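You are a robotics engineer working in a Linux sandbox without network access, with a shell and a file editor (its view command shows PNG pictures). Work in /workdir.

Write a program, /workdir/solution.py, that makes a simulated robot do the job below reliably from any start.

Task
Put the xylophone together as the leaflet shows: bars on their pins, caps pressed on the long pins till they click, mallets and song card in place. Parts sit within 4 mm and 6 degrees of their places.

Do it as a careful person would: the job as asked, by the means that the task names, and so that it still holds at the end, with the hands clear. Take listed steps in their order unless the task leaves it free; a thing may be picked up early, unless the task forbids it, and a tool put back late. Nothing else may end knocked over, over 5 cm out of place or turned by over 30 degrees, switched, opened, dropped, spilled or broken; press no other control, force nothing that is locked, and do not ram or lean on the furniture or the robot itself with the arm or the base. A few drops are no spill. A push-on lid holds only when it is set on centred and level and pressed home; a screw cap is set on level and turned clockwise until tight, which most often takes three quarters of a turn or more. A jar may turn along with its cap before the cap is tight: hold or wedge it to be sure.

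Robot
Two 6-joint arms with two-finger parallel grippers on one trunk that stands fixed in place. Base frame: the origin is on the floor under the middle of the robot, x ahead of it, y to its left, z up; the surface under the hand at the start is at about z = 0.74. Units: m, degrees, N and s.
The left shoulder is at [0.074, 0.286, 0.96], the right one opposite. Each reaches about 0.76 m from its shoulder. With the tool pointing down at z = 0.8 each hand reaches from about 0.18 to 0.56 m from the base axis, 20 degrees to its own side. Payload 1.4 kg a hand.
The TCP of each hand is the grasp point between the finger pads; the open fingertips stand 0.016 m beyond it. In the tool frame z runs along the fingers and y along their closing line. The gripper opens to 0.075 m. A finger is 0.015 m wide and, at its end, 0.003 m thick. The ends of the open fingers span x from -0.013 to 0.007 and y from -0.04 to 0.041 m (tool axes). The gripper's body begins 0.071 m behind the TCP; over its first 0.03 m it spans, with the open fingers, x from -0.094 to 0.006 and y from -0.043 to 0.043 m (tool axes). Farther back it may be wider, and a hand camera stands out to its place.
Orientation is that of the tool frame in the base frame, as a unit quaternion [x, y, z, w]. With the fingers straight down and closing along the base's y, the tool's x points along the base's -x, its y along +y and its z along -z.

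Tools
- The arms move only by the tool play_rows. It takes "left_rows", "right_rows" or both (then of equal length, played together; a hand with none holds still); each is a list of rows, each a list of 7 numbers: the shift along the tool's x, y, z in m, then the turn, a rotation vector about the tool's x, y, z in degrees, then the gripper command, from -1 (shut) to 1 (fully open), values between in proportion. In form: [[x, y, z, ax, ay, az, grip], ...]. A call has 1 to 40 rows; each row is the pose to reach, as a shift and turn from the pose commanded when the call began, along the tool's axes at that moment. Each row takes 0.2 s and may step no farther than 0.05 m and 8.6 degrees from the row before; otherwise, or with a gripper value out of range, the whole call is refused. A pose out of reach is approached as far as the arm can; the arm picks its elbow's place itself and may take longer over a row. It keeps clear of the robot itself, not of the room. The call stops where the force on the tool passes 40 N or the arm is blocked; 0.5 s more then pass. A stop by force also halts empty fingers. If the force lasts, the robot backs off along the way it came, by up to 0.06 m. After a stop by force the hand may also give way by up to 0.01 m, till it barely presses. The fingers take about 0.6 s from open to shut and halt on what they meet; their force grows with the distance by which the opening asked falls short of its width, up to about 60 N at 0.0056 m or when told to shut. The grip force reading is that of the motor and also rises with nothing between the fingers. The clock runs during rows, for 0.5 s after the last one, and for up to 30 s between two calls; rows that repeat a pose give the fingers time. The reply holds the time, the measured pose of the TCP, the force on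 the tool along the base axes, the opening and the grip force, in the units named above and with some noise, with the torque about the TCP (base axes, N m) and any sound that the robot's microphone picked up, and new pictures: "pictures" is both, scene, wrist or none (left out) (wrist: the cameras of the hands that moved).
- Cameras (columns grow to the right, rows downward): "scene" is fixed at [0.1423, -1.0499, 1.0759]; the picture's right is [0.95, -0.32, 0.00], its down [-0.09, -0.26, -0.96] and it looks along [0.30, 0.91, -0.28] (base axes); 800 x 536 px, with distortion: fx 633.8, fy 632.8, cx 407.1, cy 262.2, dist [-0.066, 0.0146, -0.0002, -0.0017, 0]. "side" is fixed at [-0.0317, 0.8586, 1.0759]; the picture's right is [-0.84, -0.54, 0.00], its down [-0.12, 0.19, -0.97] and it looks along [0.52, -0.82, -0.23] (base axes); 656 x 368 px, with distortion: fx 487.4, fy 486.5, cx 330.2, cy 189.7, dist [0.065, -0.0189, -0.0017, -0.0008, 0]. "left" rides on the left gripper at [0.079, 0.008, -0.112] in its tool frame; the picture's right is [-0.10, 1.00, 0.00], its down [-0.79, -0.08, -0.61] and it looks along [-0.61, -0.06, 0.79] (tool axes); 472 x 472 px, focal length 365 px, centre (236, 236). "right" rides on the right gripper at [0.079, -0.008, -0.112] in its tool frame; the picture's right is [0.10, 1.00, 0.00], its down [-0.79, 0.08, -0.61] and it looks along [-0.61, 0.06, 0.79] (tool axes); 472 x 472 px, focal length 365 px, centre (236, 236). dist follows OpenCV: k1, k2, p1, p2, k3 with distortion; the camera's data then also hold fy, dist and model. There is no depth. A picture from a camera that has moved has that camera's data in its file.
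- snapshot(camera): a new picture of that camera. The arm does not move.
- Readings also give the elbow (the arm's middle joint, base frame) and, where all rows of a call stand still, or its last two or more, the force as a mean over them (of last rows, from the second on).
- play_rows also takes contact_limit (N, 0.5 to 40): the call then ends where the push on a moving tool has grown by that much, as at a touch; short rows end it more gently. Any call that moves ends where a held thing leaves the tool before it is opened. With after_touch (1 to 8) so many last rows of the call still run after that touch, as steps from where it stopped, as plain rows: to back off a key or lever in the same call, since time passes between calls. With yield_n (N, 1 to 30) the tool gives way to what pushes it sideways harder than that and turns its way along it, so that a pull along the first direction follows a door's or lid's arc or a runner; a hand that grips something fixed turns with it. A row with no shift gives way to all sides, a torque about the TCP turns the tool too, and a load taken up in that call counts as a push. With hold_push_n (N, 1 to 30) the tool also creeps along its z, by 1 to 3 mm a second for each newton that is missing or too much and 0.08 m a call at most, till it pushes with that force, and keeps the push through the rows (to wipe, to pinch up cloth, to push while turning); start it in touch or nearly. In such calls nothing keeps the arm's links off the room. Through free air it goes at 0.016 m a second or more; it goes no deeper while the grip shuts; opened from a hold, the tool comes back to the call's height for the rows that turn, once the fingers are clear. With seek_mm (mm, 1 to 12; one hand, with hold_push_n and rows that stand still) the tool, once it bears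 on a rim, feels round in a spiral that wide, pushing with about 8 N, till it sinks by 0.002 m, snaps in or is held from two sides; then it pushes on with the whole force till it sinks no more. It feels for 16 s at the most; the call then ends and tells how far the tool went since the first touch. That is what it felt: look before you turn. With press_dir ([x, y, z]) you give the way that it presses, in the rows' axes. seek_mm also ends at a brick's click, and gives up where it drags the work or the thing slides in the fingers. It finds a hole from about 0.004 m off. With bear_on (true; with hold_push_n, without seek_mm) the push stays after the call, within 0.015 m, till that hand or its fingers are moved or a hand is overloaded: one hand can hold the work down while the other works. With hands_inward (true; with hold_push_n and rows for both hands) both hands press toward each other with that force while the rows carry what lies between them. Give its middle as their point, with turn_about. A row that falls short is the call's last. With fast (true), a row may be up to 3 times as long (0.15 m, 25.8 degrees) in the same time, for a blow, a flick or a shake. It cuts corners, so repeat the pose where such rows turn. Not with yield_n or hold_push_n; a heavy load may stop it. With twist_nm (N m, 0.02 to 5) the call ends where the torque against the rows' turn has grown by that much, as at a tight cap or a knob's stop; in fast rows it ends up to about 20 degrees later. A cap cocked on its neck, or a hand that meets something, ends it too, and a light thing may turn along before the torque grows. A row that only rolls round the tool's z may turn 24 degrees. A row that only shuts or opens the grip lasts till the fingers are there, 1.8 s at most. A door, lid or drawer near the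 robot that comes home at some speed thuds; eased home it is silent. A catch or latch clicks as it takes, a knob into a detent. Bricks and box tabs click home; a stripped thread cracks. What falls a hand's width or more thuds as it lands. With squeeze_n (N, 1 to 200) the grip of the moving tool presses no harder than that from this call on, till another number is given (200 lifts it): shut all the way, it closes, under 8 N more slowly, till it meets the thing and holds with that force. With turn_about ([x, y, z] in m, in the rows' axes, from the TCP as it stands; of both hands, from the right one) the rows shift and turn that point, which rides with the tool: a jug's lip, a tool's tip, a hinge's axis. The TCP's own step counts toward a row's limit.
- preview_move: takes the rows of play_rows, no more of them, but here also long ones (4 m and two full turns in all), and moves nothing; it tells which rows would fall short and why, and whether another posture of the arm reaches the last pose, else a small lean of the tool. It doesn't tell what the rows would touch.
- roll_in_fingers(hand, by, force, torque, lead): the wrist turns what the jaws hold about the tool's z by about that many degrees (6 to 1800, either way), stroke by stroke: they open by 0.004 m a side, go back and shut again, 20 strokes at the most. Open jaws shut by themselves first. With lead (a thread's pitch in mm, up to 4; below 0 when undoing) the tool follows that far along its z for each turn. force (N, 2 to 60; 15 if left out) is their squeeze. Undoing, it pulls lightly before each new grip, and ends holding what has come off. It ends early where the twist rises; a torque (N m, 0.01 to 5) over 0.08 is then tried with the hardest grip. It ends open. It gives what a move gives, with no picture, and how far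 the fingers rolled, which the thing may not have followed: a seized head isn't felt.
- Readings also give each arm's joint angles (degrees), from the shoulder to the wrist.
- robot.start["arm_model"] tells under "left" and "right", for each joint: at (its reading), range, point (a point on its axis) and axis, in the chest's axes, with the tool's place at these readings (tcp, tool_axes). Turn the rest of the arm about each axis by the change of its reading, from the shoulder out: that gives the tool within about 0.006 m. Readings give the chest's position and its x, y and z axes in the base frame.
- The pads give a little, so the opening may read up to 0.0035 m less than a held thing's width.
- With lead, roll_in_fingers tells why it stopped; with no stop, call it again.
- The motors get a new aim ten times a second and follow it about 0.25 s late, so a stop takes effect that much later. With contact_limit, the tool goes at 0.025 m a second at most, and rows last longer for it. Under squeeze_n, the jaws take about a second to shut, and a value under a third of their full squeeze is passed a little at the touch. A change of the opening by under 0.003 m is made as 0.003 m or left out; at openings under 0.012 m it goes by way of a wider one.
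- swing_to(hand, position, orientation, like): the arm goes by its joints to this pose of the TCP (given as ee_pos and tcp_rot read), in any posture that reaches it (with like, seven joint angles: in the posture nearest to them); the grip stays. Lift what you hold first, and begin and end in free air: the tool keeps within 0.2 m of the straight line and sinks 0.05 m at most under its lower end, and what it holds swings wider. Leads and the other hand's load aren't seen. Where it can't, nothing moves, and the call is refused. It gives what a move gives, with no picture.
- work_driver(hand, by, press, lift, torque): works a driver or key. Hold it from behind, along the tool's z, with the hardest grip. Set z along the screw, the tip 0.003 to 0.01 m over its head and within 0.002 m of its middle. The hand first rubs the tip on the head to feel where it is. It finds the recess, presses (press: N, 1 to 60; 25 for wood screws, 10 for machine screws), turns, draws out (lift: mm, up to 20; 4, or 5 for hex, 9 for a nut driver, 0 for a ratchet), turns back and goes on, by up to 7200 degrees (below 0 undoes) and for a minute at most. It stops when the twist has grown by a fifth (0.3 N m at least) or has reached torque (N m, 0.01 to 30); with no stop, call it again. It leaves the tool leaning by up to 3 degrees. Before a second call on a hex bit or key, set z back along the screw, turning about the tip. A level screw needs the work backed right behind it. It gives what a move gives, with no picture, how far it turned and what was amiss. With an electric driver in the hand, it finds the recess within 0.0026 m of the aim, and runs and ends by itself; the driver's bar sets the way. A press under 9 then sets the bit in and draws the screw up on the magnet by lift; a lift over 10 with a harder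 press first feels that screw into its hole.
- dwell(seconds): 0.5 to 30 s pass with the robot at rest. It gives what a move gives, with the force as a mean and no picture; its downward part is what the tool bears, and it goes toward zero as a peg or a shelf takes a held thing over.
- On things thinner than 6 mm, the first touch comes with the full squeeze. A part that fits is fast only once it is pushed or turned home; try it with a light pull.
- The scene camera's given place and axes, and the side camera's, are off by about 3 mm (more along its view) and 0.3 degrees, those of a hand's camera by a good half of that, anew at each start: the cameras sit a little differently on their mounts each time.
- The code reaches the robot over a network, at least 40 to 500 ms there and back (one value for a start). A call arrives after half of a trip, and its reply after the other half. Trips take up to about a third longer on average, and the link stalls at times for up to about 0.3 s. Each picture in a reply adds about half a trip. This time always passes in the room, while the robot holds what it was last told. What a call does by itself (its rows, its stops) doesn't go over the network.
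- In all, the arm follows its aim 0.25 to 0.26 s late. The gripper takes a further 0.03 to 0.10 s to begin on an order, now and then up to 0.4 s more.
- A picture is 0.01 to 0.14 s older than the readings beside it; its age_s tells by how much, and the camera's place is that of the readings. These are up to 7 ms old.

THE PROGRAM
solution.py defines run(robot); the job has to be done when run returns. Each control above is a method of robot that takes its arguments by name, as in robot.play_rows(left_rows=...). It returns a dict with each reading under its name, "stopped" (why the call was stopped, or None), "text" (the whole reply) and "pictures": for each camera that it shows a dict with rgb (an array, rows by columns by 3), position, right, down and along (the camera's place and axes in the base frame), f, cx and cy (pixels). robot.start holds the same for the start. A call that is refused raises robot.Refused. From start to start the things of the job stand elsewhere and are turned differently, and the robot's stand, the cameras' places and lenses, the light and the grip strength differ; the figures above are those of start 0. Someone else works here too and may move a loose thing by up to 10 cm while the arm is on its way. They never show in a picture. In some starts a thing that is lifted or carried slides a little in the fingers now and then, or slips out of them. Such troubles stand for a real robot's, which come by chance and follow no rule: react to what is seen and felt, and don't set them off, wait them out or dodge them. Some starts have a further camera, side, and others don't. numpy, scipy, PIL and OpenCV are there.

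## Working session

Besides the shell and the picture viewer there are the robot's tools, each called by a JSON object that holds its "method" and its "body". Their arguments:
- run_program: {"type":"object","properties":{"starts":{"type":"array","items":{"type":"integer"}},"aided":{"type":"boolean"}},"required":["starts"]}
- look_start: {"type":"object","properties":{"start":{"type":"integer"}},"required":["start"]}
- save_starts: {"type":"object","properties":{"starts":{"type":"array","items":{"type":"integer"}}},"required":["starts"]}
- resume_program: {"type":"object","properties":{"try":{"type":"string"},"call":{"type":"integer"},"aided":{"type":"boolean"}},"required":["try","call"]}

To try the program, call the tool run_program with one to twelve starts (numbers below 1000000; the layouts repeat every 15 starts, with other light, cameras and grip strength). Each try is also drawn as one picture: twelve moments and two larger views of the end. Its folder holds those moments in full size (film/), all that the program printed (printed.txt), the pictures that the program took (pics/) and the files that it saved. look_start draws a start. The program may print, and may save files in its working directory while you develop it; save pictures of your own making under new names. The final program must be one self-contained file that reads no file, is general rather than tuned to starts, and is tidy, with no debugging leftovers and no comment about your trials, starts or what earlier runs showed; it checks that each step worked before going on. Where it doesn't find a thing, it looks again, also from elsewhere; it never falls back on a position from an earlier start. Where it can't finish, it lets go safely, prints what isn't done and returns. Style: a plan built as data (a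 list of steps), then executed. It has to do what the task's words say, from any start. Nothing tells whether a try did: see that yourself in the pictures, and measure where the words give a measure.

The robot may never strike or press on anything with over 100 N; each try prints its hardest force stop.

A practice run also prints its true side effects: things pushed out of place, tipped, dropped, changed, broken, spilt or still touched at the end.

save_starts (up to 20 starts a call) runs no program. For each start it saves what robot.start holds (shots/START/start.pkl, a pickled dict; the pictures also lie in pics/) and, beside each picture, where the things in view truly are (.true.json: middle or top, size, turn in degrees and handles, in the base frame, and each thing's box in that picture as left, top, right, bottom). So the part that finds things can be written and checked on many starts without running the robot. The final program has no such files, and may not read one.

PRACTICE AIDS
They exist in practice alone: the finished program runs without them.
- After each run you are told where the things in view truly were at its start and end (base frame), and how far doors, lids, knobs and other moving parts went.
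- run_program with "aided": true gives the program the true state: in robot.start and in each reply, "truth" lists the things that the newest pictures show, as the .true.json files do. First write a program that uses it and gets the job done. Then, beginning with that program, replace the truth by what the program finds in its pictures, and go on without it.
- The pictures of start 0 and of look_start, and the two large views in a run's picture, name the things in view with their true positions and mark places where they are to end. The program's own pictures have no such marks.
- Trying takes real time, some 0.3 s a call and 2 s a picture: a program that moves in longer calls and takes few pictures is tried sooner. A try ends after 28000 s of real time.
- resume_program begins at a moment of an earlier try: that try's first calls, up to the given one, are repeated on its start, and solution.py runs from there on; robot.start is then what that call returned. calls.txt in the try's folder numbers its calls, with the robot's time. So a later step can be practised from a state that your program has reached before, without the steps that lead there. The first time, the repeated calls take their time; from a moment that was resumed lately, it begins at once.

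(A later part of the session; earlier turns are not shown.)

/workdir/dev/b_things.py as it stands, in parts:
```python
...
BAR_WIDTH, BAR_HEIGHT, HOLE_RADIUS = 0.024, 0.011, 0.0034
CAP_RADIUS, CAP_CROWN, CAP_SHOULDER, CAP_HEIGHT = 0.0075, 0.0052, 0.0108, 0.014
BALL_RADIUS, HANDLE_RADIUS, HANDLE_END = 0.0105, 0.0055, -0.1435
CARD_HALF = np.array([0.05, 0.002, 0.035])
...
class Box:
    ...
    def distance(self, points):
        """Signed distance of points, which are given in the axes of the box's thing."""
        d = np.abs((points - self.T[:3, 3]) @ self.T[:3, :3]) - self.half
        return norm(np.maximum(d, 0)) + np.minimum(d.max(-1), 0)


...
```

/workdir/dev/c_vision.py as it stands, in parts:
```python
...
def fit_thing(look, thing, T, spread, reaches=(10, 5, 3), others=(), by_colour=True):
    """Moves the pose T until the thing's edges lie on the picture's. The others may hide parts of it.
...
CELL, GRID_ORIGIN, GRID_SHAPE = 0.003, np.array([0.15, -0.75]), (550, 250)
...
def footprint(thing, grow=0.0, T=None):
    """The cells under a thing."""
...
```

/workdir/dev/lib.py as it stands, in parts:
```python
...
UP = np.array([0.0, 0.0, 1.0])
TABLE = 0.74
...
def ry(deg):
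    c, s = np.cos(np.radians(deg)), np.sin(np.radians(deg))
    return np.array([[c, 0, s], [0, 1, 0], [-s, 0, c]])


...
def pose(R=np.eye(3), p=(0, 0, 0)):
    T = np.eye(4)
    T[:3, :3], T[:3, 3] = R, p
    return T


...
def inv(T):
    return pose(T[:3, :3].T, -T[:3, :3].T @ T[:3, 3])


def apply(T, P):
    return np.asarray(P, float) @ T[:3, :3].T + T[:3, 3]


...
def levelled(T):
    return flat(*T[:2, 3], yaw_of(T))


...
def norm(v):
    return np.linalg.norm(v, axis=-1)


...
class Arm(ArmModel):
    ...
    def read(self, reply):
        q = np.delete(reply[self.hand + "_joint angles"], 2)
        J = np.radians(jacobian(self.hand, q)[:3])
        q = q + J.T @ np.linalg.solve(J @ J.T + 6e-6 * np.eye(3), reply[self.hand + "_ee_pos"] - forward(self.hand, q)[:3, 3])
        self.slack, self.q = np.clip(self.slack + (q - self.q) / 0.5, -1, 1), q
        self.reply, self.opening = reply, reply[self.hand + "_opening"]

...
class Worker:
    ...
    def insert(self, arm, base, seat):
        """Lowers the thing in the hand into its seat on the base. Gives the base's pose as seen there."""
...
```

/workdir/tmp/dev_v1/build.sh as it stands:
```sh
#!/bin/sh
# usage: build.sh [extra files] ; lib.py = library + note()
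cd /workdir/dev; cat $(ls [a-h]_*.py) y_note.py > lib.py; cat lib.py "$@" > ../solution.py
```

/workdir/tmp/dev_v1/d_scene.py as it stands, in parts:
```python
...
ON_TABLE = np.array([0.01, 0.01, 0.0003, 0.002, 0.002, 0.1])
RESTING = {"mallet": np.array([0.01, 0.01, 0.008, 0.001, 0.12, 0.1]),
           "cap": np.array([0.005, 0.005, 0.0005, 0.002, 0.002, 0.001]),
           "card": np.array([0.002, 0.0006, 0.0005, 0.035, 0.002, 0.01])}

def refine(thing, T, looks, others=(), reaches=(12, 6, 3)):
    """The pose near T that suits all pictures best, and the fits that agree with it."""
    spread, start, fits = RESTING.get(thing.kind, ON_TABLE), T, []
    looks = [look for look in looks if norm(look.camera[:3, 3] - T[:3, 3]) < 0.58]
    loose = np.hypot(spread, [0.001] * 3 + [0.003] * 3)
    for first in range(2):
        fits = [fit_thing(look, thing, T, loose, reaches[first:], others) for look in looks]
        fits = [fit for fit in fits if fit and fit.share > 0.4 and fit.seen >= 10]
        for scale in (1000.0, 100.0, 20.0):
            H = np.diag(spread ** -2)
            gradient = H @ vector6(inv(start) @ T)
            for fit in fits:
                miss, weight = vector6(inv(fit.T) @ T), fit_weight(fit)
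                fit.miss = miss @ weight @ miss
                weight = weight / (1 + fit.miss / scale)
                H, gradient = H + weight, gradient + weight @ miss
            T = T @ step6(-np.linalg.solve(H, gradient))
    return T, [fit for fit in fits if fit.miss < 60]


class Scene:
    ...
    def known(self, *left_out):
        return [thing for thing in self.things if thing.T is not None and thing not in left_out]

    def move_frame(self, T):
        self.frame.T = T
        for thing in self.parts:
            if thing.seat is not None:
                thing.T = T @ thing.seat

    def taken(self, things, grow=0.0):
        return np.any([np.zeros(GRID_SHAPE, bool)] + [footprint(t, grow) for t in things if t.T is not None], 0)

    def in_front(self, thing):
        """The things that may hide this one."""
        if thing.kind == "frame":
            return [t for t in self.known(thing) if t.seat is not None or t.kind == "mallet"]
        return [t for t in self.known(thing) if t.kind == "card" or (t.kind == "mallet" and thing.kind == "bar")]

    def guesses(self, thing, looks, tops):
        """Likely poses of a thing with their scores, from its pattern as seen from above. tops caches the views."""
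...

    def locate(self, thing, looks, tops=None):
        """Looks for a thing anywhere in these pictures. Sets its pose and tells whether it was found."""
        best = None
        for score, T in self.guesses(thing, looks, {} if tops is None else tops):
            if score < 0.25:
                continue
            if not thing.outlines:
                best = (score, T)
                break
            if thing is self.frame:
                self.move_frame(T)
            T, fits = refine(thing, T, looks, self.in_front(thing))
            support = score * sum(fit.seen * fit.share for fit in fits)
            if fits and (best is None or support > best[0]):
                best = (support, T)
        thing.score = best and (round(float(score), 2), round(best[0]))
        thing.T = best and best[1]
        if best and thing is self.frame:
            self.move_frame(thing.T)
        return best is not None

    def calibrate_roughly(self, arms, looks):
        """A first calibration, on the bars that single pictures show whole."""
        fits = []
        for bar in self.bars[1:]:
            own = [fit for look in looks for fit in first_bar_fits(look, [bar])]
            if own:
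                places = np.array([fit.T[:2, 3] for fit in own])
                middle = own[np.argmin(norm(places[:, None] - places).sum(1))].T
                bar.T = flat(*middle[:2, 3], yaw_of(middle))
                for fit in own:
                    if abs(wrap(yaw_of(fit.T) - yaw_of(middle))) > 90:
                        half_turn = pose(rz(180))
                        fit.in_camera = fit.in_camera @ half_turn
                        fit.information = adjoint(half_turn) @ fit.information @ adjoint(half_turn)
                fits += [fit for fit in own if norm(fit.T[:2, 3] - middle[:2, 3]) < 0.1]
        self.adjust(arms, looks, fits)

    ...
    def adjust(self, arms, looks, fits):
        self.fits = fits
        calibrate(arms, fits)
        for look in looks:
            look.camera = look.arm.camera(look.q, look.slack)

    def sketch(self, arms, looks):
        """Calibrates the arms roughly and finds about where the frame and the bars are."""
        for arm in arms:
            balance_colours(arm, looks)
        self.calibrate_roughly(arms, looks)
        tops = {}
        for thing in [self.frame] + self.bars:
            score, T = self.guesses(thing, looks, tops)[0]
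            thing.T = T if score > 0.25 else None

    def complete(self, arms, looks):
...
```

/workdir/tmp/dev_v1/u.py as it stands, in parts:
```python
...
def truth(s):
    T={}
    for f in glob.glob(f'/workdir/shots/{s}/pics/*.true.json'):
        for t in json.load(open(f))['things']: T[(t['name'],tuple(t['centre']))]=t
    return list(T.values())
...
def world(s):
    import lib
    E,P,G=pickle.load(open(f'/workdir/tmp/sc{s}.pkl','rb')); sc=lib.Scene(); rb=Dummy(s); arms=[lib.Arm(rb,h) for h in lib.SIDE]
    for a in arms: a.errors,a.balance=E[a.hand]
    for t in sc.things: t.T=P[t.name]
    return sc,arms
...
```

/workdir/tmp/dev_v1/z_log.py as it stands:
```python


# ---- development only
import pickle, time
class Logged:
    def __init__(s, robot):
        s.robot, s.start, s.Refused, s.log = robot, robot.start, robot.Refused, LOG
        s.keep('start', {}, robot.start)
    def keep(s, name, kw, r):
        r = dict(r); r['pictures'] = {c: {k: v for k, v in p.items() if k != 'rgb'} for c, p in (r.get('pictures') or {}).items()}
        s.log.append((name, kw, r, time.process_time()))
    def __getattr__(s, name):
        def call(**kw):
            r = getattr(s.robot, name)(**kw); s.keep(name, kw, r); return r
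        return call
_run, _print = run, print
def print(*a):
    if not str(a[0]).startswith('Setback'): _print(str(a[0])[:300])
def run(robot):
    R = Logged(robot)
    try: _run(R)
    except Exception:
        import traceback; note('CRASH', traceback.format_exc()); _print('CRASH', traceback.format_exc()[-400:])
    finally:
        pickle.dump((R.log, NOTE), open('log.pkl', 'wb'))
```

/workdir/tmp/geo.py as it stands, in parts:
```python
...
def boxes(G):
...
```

View /workdir/tmp/a.png

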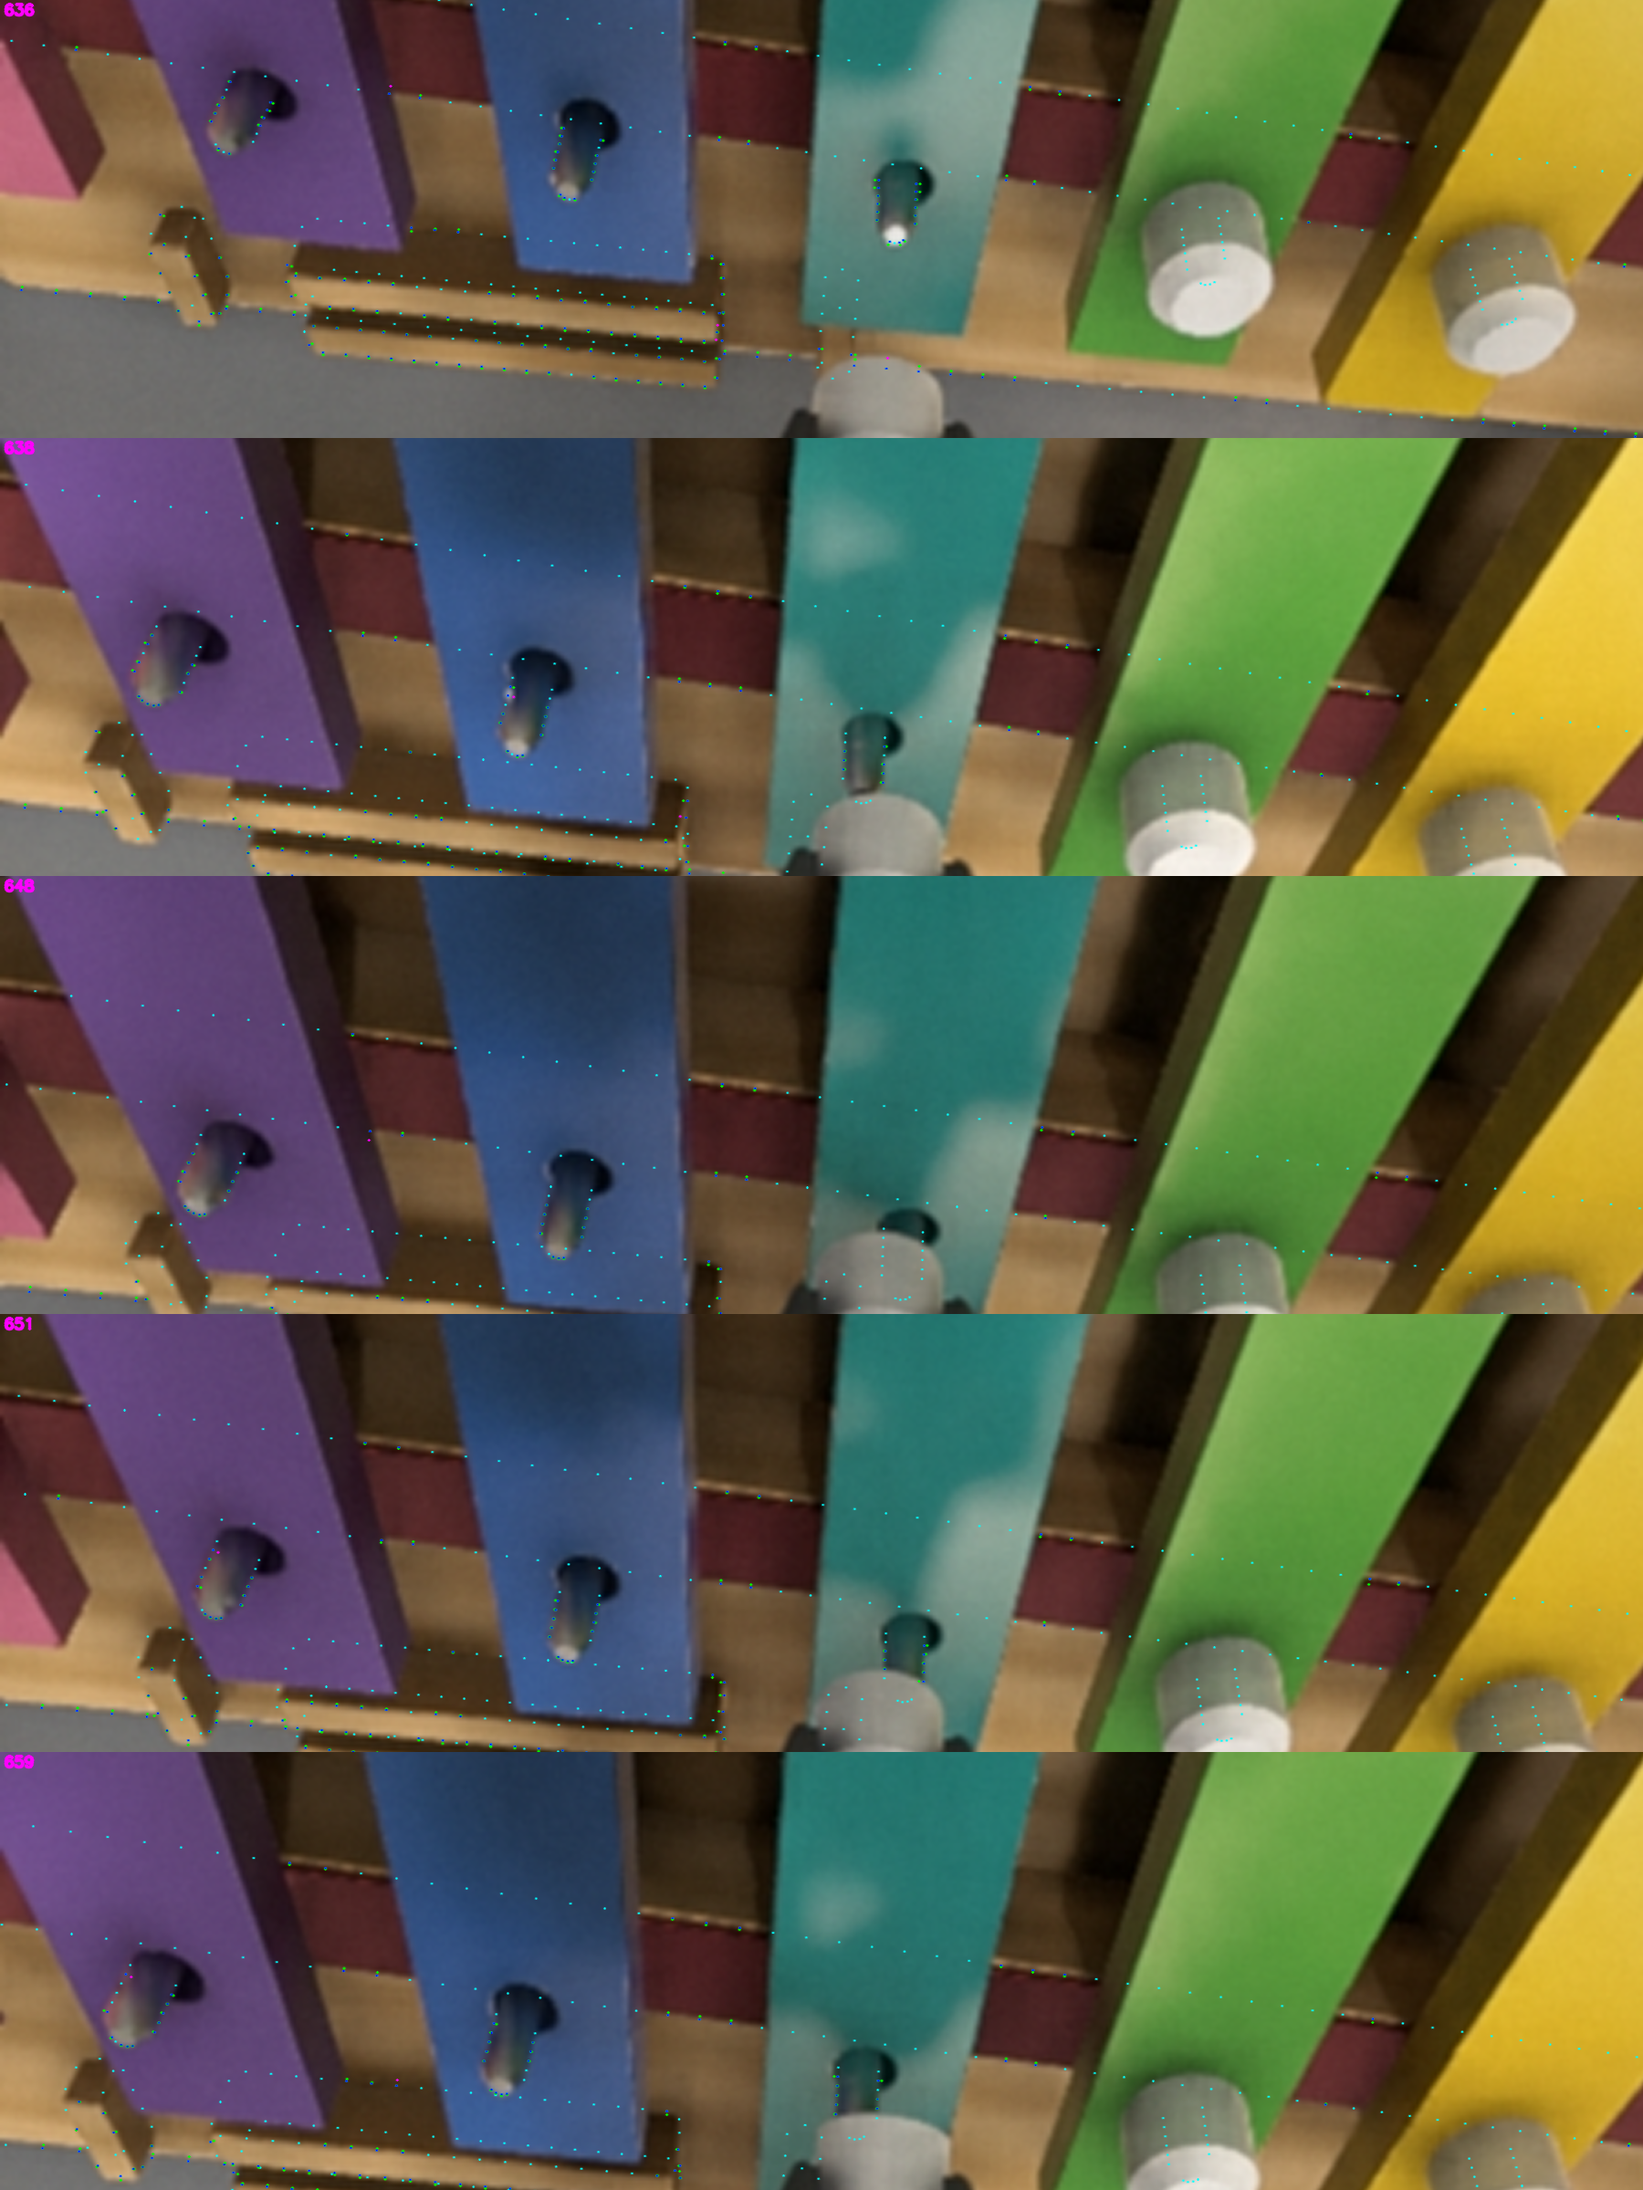

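```bash
cd /workdir; cat > tmp/ed.py <<'E'
def sub(path,a,b,n=1):
    path='/workdir/dev/'+path; s=open(path).read(); assert s.count(a)>=1,(path,a); assert n==0 or s.count(a)==n,(path,a,s.count(a)); open(path,'w').write(s.replace(a,b))
def between(path,a,b,new):
    path='/workdir/dev/'+path; s=open(path).read(); i=s.index(a); j=len(s) if b is None else s.index(b,i); open(path,'w').write(s[:i]+new+s[j:])
E
python - <<'E'
import sys; sys.path.insert(0,'tmp'); from ed import *
D='d_scene.py'
sub(D,'''def refine(thing, T, looks, others=(), reaches=(12, 6, 3)):
    """The pose near T that suits all pictures best, and the fits that agree with it."""
    spread, start, fits = RESTING.get(thing.kind, ON_TABLE), T, []
''','''def refine(thing, T, spread, looks, others):
    """The pose near T that suits all pictures best, and the fits that agree with it."""
    start, fits = T, []
''')
sub(D,'''    for first in range(2):
        fits = [fit_thing(look, thing, T, loose, reaches[first:], others) for look in looks]
''','''    for reaches in ((12, 6, 3), (6, 3)):
        fits = [fit_thing(look, thing, T, loose, reaches, others) for look in looks]
''')
sub(D,'''        return np.any([np.zeros(GRID_SHAPE, bool)] + [footprint(t, grow) for t in things if t.T is not None], 0)
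''','''        return np.any([np.zeros(GRID_SHAPE, bool)] + [footprint(t, grow) for t in things if not t.lost], 0)
''')
sub(D,'''        if thing.kind == "frame":
            return [t for t in self.known(thing) if t.seat is not None or t.kind == "mallet"]
        return [t for t in self.known(thing) if t.kind == "card" or (t.kind == "mallet" and thing.kind == "bar")]
''','''        kinds = {"frame": ("bar", "cap", "mallet", "card"), "bar": ("mallet", "card")}.get(thing.kind, ("card",))
        return [t for t in self.known(thing) if t.kind in kinds and not t.lost
                and (t.kind == "mallet" or thing.kind != "frame" or t.seat is not None)]

    def rested(self, mallet, T):
        """A mallet's pose T, let down onto the table and the bars that lie under it."""
        level, along = levelled(T), np.linspace(0, HANDLE_END, 50)
        under, points = np.zeros(len(along), bool), apply(level, np.outer(along, (1, 0, 0)) + 0.005 * UP)
        for bar in self.bars:
            if bar.T is not None:
                under |= bar.boxes[0].distance(apply(inv(bar.T), points)) < 0
        slopes = np.linspace(-0.2, 0.2, 201)
        balls = (BAR_HEIGHT * under + np.where(along < 0, HANDLE_RADIUS, BALL_RADIUS) - np.outer(slopes, along)).max(1)
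        k = np.argmin(balls + slopes * MALLET_BALANCE + 0.02 * np.abs(slopes - T[2, 0]))
        return level @ pose(ry(-np.degrees(slopes[k])), balls[k] * UP)
''')
between(D,'    def locate(self','    def calibrate_roughly','''    def locate(self, thing, looks, tops=None):
        """Looks for a thing anywhere in these pictures. Sets its pose and tells whether it was found."""
        found, before = [], thing.T
        for score, T in self.guesses(thing, looks, {} if tops is None else tops):
            if score > 0.25 and not thing.outlines:
                found.append((score, T))
            elif score > 0.25:
                self.place(thing, T)
                T, fits = refine(thing, T, RESTING.get(thing.kind, ON_TABLE), looks, self.in_front(thing))
                if fits and thing.kind == "mallet":
                    T, fits = refine(thing, self.rested(thing, T), ON_TABLE, looks, self.in_front(thing))
                found += [(score * sum(fit.seen * fit.share for fit in fits), T)] * bool(fits)
        thing.score = [round(s) for s, _ in found]  # dev
        self.place(thing, max(found, key=lambda pair: pair[0])[1] if found else before)
        thing.lost = not found
        return bool(found)

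''')
sub(D,'''    def move_frame(self, T):
        self.frame.T = T
        for thing in self.parts:
            if thing.seat is not None:
                thing.T = T @ thing.seat
''','''    def place(self, thing, T):
        """Notes where a thing is. What sits on the frame goes with it."""
        thing.T = T
        for part in self.parts:
            if part.seat is not None:
                part.T = self.frame.T @ part.seat
''')
sub(D,"        self.fits = fits\n","        self.fits = fits  # dev\n")
sub(D,"            thing.T = T if score > 0.25 else None\n","            thing.T, thing.lost = (T, False) if score > 0.25 else (None, True)\n")
sub('b_things.py',"BALL_RADIUS, HANDLE_RADIUS, HANDLE_END = 0.0105, 0.0055, -0.1435","BALL_RADIUS, HANDLE_RADIUS, HANDLE_END, MALLET_BALANCE = 0.0105, 0.0055, -0.1435, -0.055")
sub('u.py',"for t in sc.things: t.T=P[t.name]","for t in sc.things: t.T=P[t.name]; t.lost=t.T is None")
E
cd dev; ./build.sh z_log.py; cd ..; cat > tmp/d8.py <<'E'
import sys; sys.path.insert(0,'/workdir/dev')
from u import *; from lib import *
for s in range(15):
    sc,_=world(s); tr=[t for t in truth(s) if 'mallet' in t['name']]; o=''
    for m in sc.mallets:
        T=sc.rested(m,m.T); c=apply(T,(-.0665,0,0)); t=min(tr,key=lambda t:norm(np.array(t['centre'])-c)); tl=t['tilt']
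        z=lambda T:[round(float(apply(T,(x,0,0))[2]-TABLE)*1e3,1) for x in (0,HANDLE_END)]
        o+=f"  vis {z(m.T)} rest {z(T)} mid {c[2]:.4f} true {t['centre'][2]} tilt {np.degrees(np.arcsin(T[2,0])):.1f}/{tl} |"
    print(s,o)
E
python tmp/d8.py; cat tmp/t1.py
```

```text
0   vis [11.0, 20.9] rest [10.5, 20.3] mid 0.7550 true 0.755 tilt -3.9/4 |  vis [22.9, 6.8] rest [21.6, 5.5] mid 0.7541 true 0.754 tilt 6.4/6 |
1   vis [9.9, 16.5] rest [10.6, 17.2] mid 0.7536 true 0.754 tilt -2.6/9 |  vis [6.5, 9.5] rest [10.5, 5.6] mid 0.7482 true 0.751 tilt 1.9/1 |
2   vis [9.1, 6.5] rest [10.5, 5.6] mid 0.7482 true 0.748 tilt 1.9/30 |  vis [10.9, 5.5] rest [10.5, 5.6] mid 0.7482 true 0.748 tilt 1.9/2 |
3   vis [10.9, 20.9] rest [10.5, 20.0] mid 0.7549 true 0.755 tilt -3.8/152 |  vis [11.1, 5.3] rest [10.5, 5.6] mid 0.7482 true 0.749 tilt 1.9/120 |
4   vis [10.8, 6.2] rest [10.5, 5.6] mid 0.7482 true 0.748 tilt 1.9/150 |  vis [10.3, 18.9] rest [10.5, 17.4] mid 0.7537 true 0.754 tilt -2.8/120 |
5   vis [10.8, 5.1] rest [10.5, 5.6] mid 0.7482 true 0.748 tilt 1.9/2 |  vis [8.7, 2.8] rest [10.5, 5.6] mid 0.7482 true 0.748 tilt 1.9/30 |
6   vis [9.6, 5.8] rest [10.5, 5.6] mid 0.7482 true 0.748 tilt 1.9/2 |  vis [10.2, 4.6] rest [10.5, 5.6] mid 0.7482 true 0.748 tilt 1.9/2 |
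7   vis [21.6, 5.1] rest [21.6, 5.5] mid 0.7541 true 0.754 tilt 6.4/6 |  vis [10.1, 6.1] rest [10.5, 5.6] mid 0.7482 true 0.748 tilt 1.9/60 |
8   vis [10.7, 16.5] rest [10.6, 16.9] mid 0.7535 true 0.754 tilt -2.5/3 |  vis [22.4, 4.6] rest [21.6, 5.5] mid 0.7541 true 0.754 tilt 6.4/6 |
9   vis [17.3, 16.9] rest [16.5, 16.5] mid 0.7565 true 0.757 tilt 0.0/0 |  vis [19.5, 17.9] rest [16.5, 16.5] mid 0.7565 true 0.757 tilt 0.0/0 |
10   vis [12.2, 3.5] rest [10.5, 5.6] mid 0.7482 true 0.748 tilt 1.9/2 |  vis [10.0, 24.0] rest [10.5, 23.4] mid 0.7565 true 0.757 tilt -5.2/6 |
11   vis [17.2, 16.7] rest [16.8, 16.2] mid 0.7565 true 0.757 tilt 0.2/0 |  vis [7.3, 6.4] rest [10.5, 5.6] mid 0.7482 true 0.748 tilt 1.9/2 |
12   vis [20.7, 4.9] rest [19.7, 5.6] mid 0.7532 true 0.753 tilt 5.6/6 |  vis [9.4, 4.0] rest [10.5, 5.6] mid 0.7482 true 0.748 tilt 1.9/2 |
13   vis [8.6, 21.0] rest [10.5, 21.1] mid 0.7554 true 0.756 tilt -4.2/24 |  vis [21.4, 4.5] rest [21.6, 5.5] mid 0.7541 true 0.754 tilt 6.4/6 |
14   vis [10.1, 5.7] rest [10.5, 5.6] mid 0.7482 true 0.748 tilt 1.9/30 |  vis [11.4, 6.0] rest [10.5, 5.6] mid 0.7482 true 0.748 tilt 1.9/2 |
import sys,time; sys.path.insert(0,'/workdir/dev')
from u import *; from lib import *
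for s in map(int,sys.argv[1:]):
    t0=time.time(); arms,looks=survey(s); A=list(arms.values()); TT=tru(s); sc=Scene(); sc.sketch(A,looks); sc.complete(A,looks)
    ok=[b for b in sc.bars+[sc.frame] if b.T is not None]
    P=np.array([b.T[:2,3] for b in ok]); Q=np.array([TT[b.name][:2,3] for b in ok]); c=lambda X:(X-X.mean(0))@[1,1j]
    G=flat(*Q.mean(0),np.degrees(np.angle((c(Q)*c(P).conj()).sum())),0)@flat(*-P.mean(0),0,0)
    e=np.array([np.r_[(G@b.T-TT[b.name])[:2,3]*1000,wrap(yaw_of(G@b.T)-yaw_of(TT[b.name]),180)] for b in ok])
    def near(name,things,off):
        X=[apply(G@t.T,off) for t in things if t.T is not None]
        return [round(min([norm(x-t['centre']) for x in X]+[9])*1e3,1) for t in TT[name]]
    print(s,round(time.time()-t0),'gauge',(G[:2,3]*1e3).round(),round(yaw_of(G),1),'bars',abs(e).max(0).round(1),'caps',np.array(near('pin cap',sc.caps,(0,0,.007))),'mal',np.array(near('xylophone mallet',sc.mallets,(-.0665,0,0))),'card',near('song card',[sc.card],(0,0,.035))[0],'missing',[t.name for t in sc.things if t.T is None])
    print('    ',' '.join(f'{t.name[:3]}:{t.score[0]}/{t.score[1]}' for t in sc.things if getattr(t,'score',None) and t.kind!='bar'))
    cv2.imwrite(f'/workdir/tmp/top{s}.png',topdraw(sc,looks)[...,::-1])
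    pickle.dump(({h:(a.errors,a.balance) for h,a in arms.items()},{t.name:t.T for t in sc.things},G),open(f'/workdir/tmp/sc{s}.pkl','wb'))
```

```bash
cd /workdir; ls dev tmp | head -120; wc -l dev/*.py
```

```text
dev:
a_base.py
b_things.py
build.sh
c_vision.py
d_scene.py
e_arm.py
exp1.py
exp2.py
exp3.py
exp4.py
exp5.py
exp6.py
exp7.py
exp8.py
expc.py
f_plan.py
fit0.py
g_skills.py
h_run.py
kin.py
lib.py
u.py
y_note.py
z_log.py

tmp:
H.npy
M_left.npy
M_right.npy
a.png
b.png
ba.py
ba2.py
ba3.py
c0.pkl
c1.pkl
c10.pkl
c11.pkl
c12.pkl
c13.pkl
c14.pkl
c2.pkl
c3.pkl
c4.pkl
c5.pkl
c6.pkl
c7.pkl
c8.pkl
c9.pkl
cal1.pkl
cal2.pkl
cal3.pkl
cov.py
d1.py
d2.py
d3.py
d4.py
d5.py
d6.py
d7.py
d8.py
dev_v1
ed.py
em.py
f_plan_v1.py
g_skills_v1.py
geo.pkl
geo.py
kin0.py
m0.png
m1.png
m2.png
m3.png
o1.txt
o2.txt
re_008_start11.pkl
re_008_start26.pkl
sc0.pkl
sc1.pkl
sc10.pkl
sc11.pkl
sc12.pkl
sc13.pkl
sc14.pkl
sc2.pkl
sc3.pkl
sc4.pkl
sc5.pkl
sc6.pkl
sc7.pkl
sc8.pkl
sc9.pkl
t.py
t1.py
t10.py
t11.py
t12.py
t13.py
t2.py
t3.py
t4.py
t5.py
t6.py
t7.py
t8.py
t9.py
top0.png
top1.png
top10.png
top11.png
top12.png
top13.png
top14.png
top2.png
top3.png
top4.png
top5.png
top6.png
top7.png
   171 dev/a_base.py
   208 dev/b_things.py
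   456 dev/c_vision.py
   178 dev/d_scene.py
   153 dev/e_arm.py
    41 dev/exp1.py
    46 dev/exp2.py
    39 dev/exp3.py
    42 dev/exp4.py
    29 dev/exp5.py
    15 dev/exp6.py
    22 dev/exp7.py
    25 dev/exp8.py
    27 dev/expc.py
   362 dev/f_plan.py
   103 dev/fit0.py
   356 dev/g_skills.py
    35 dev/h_run.py
    53 dev/kin.py
  1945 dev/lib.py
   115 dev/u.py
    26 dev/y_note.py
    25 dev/z_log.py
  4472 total
```

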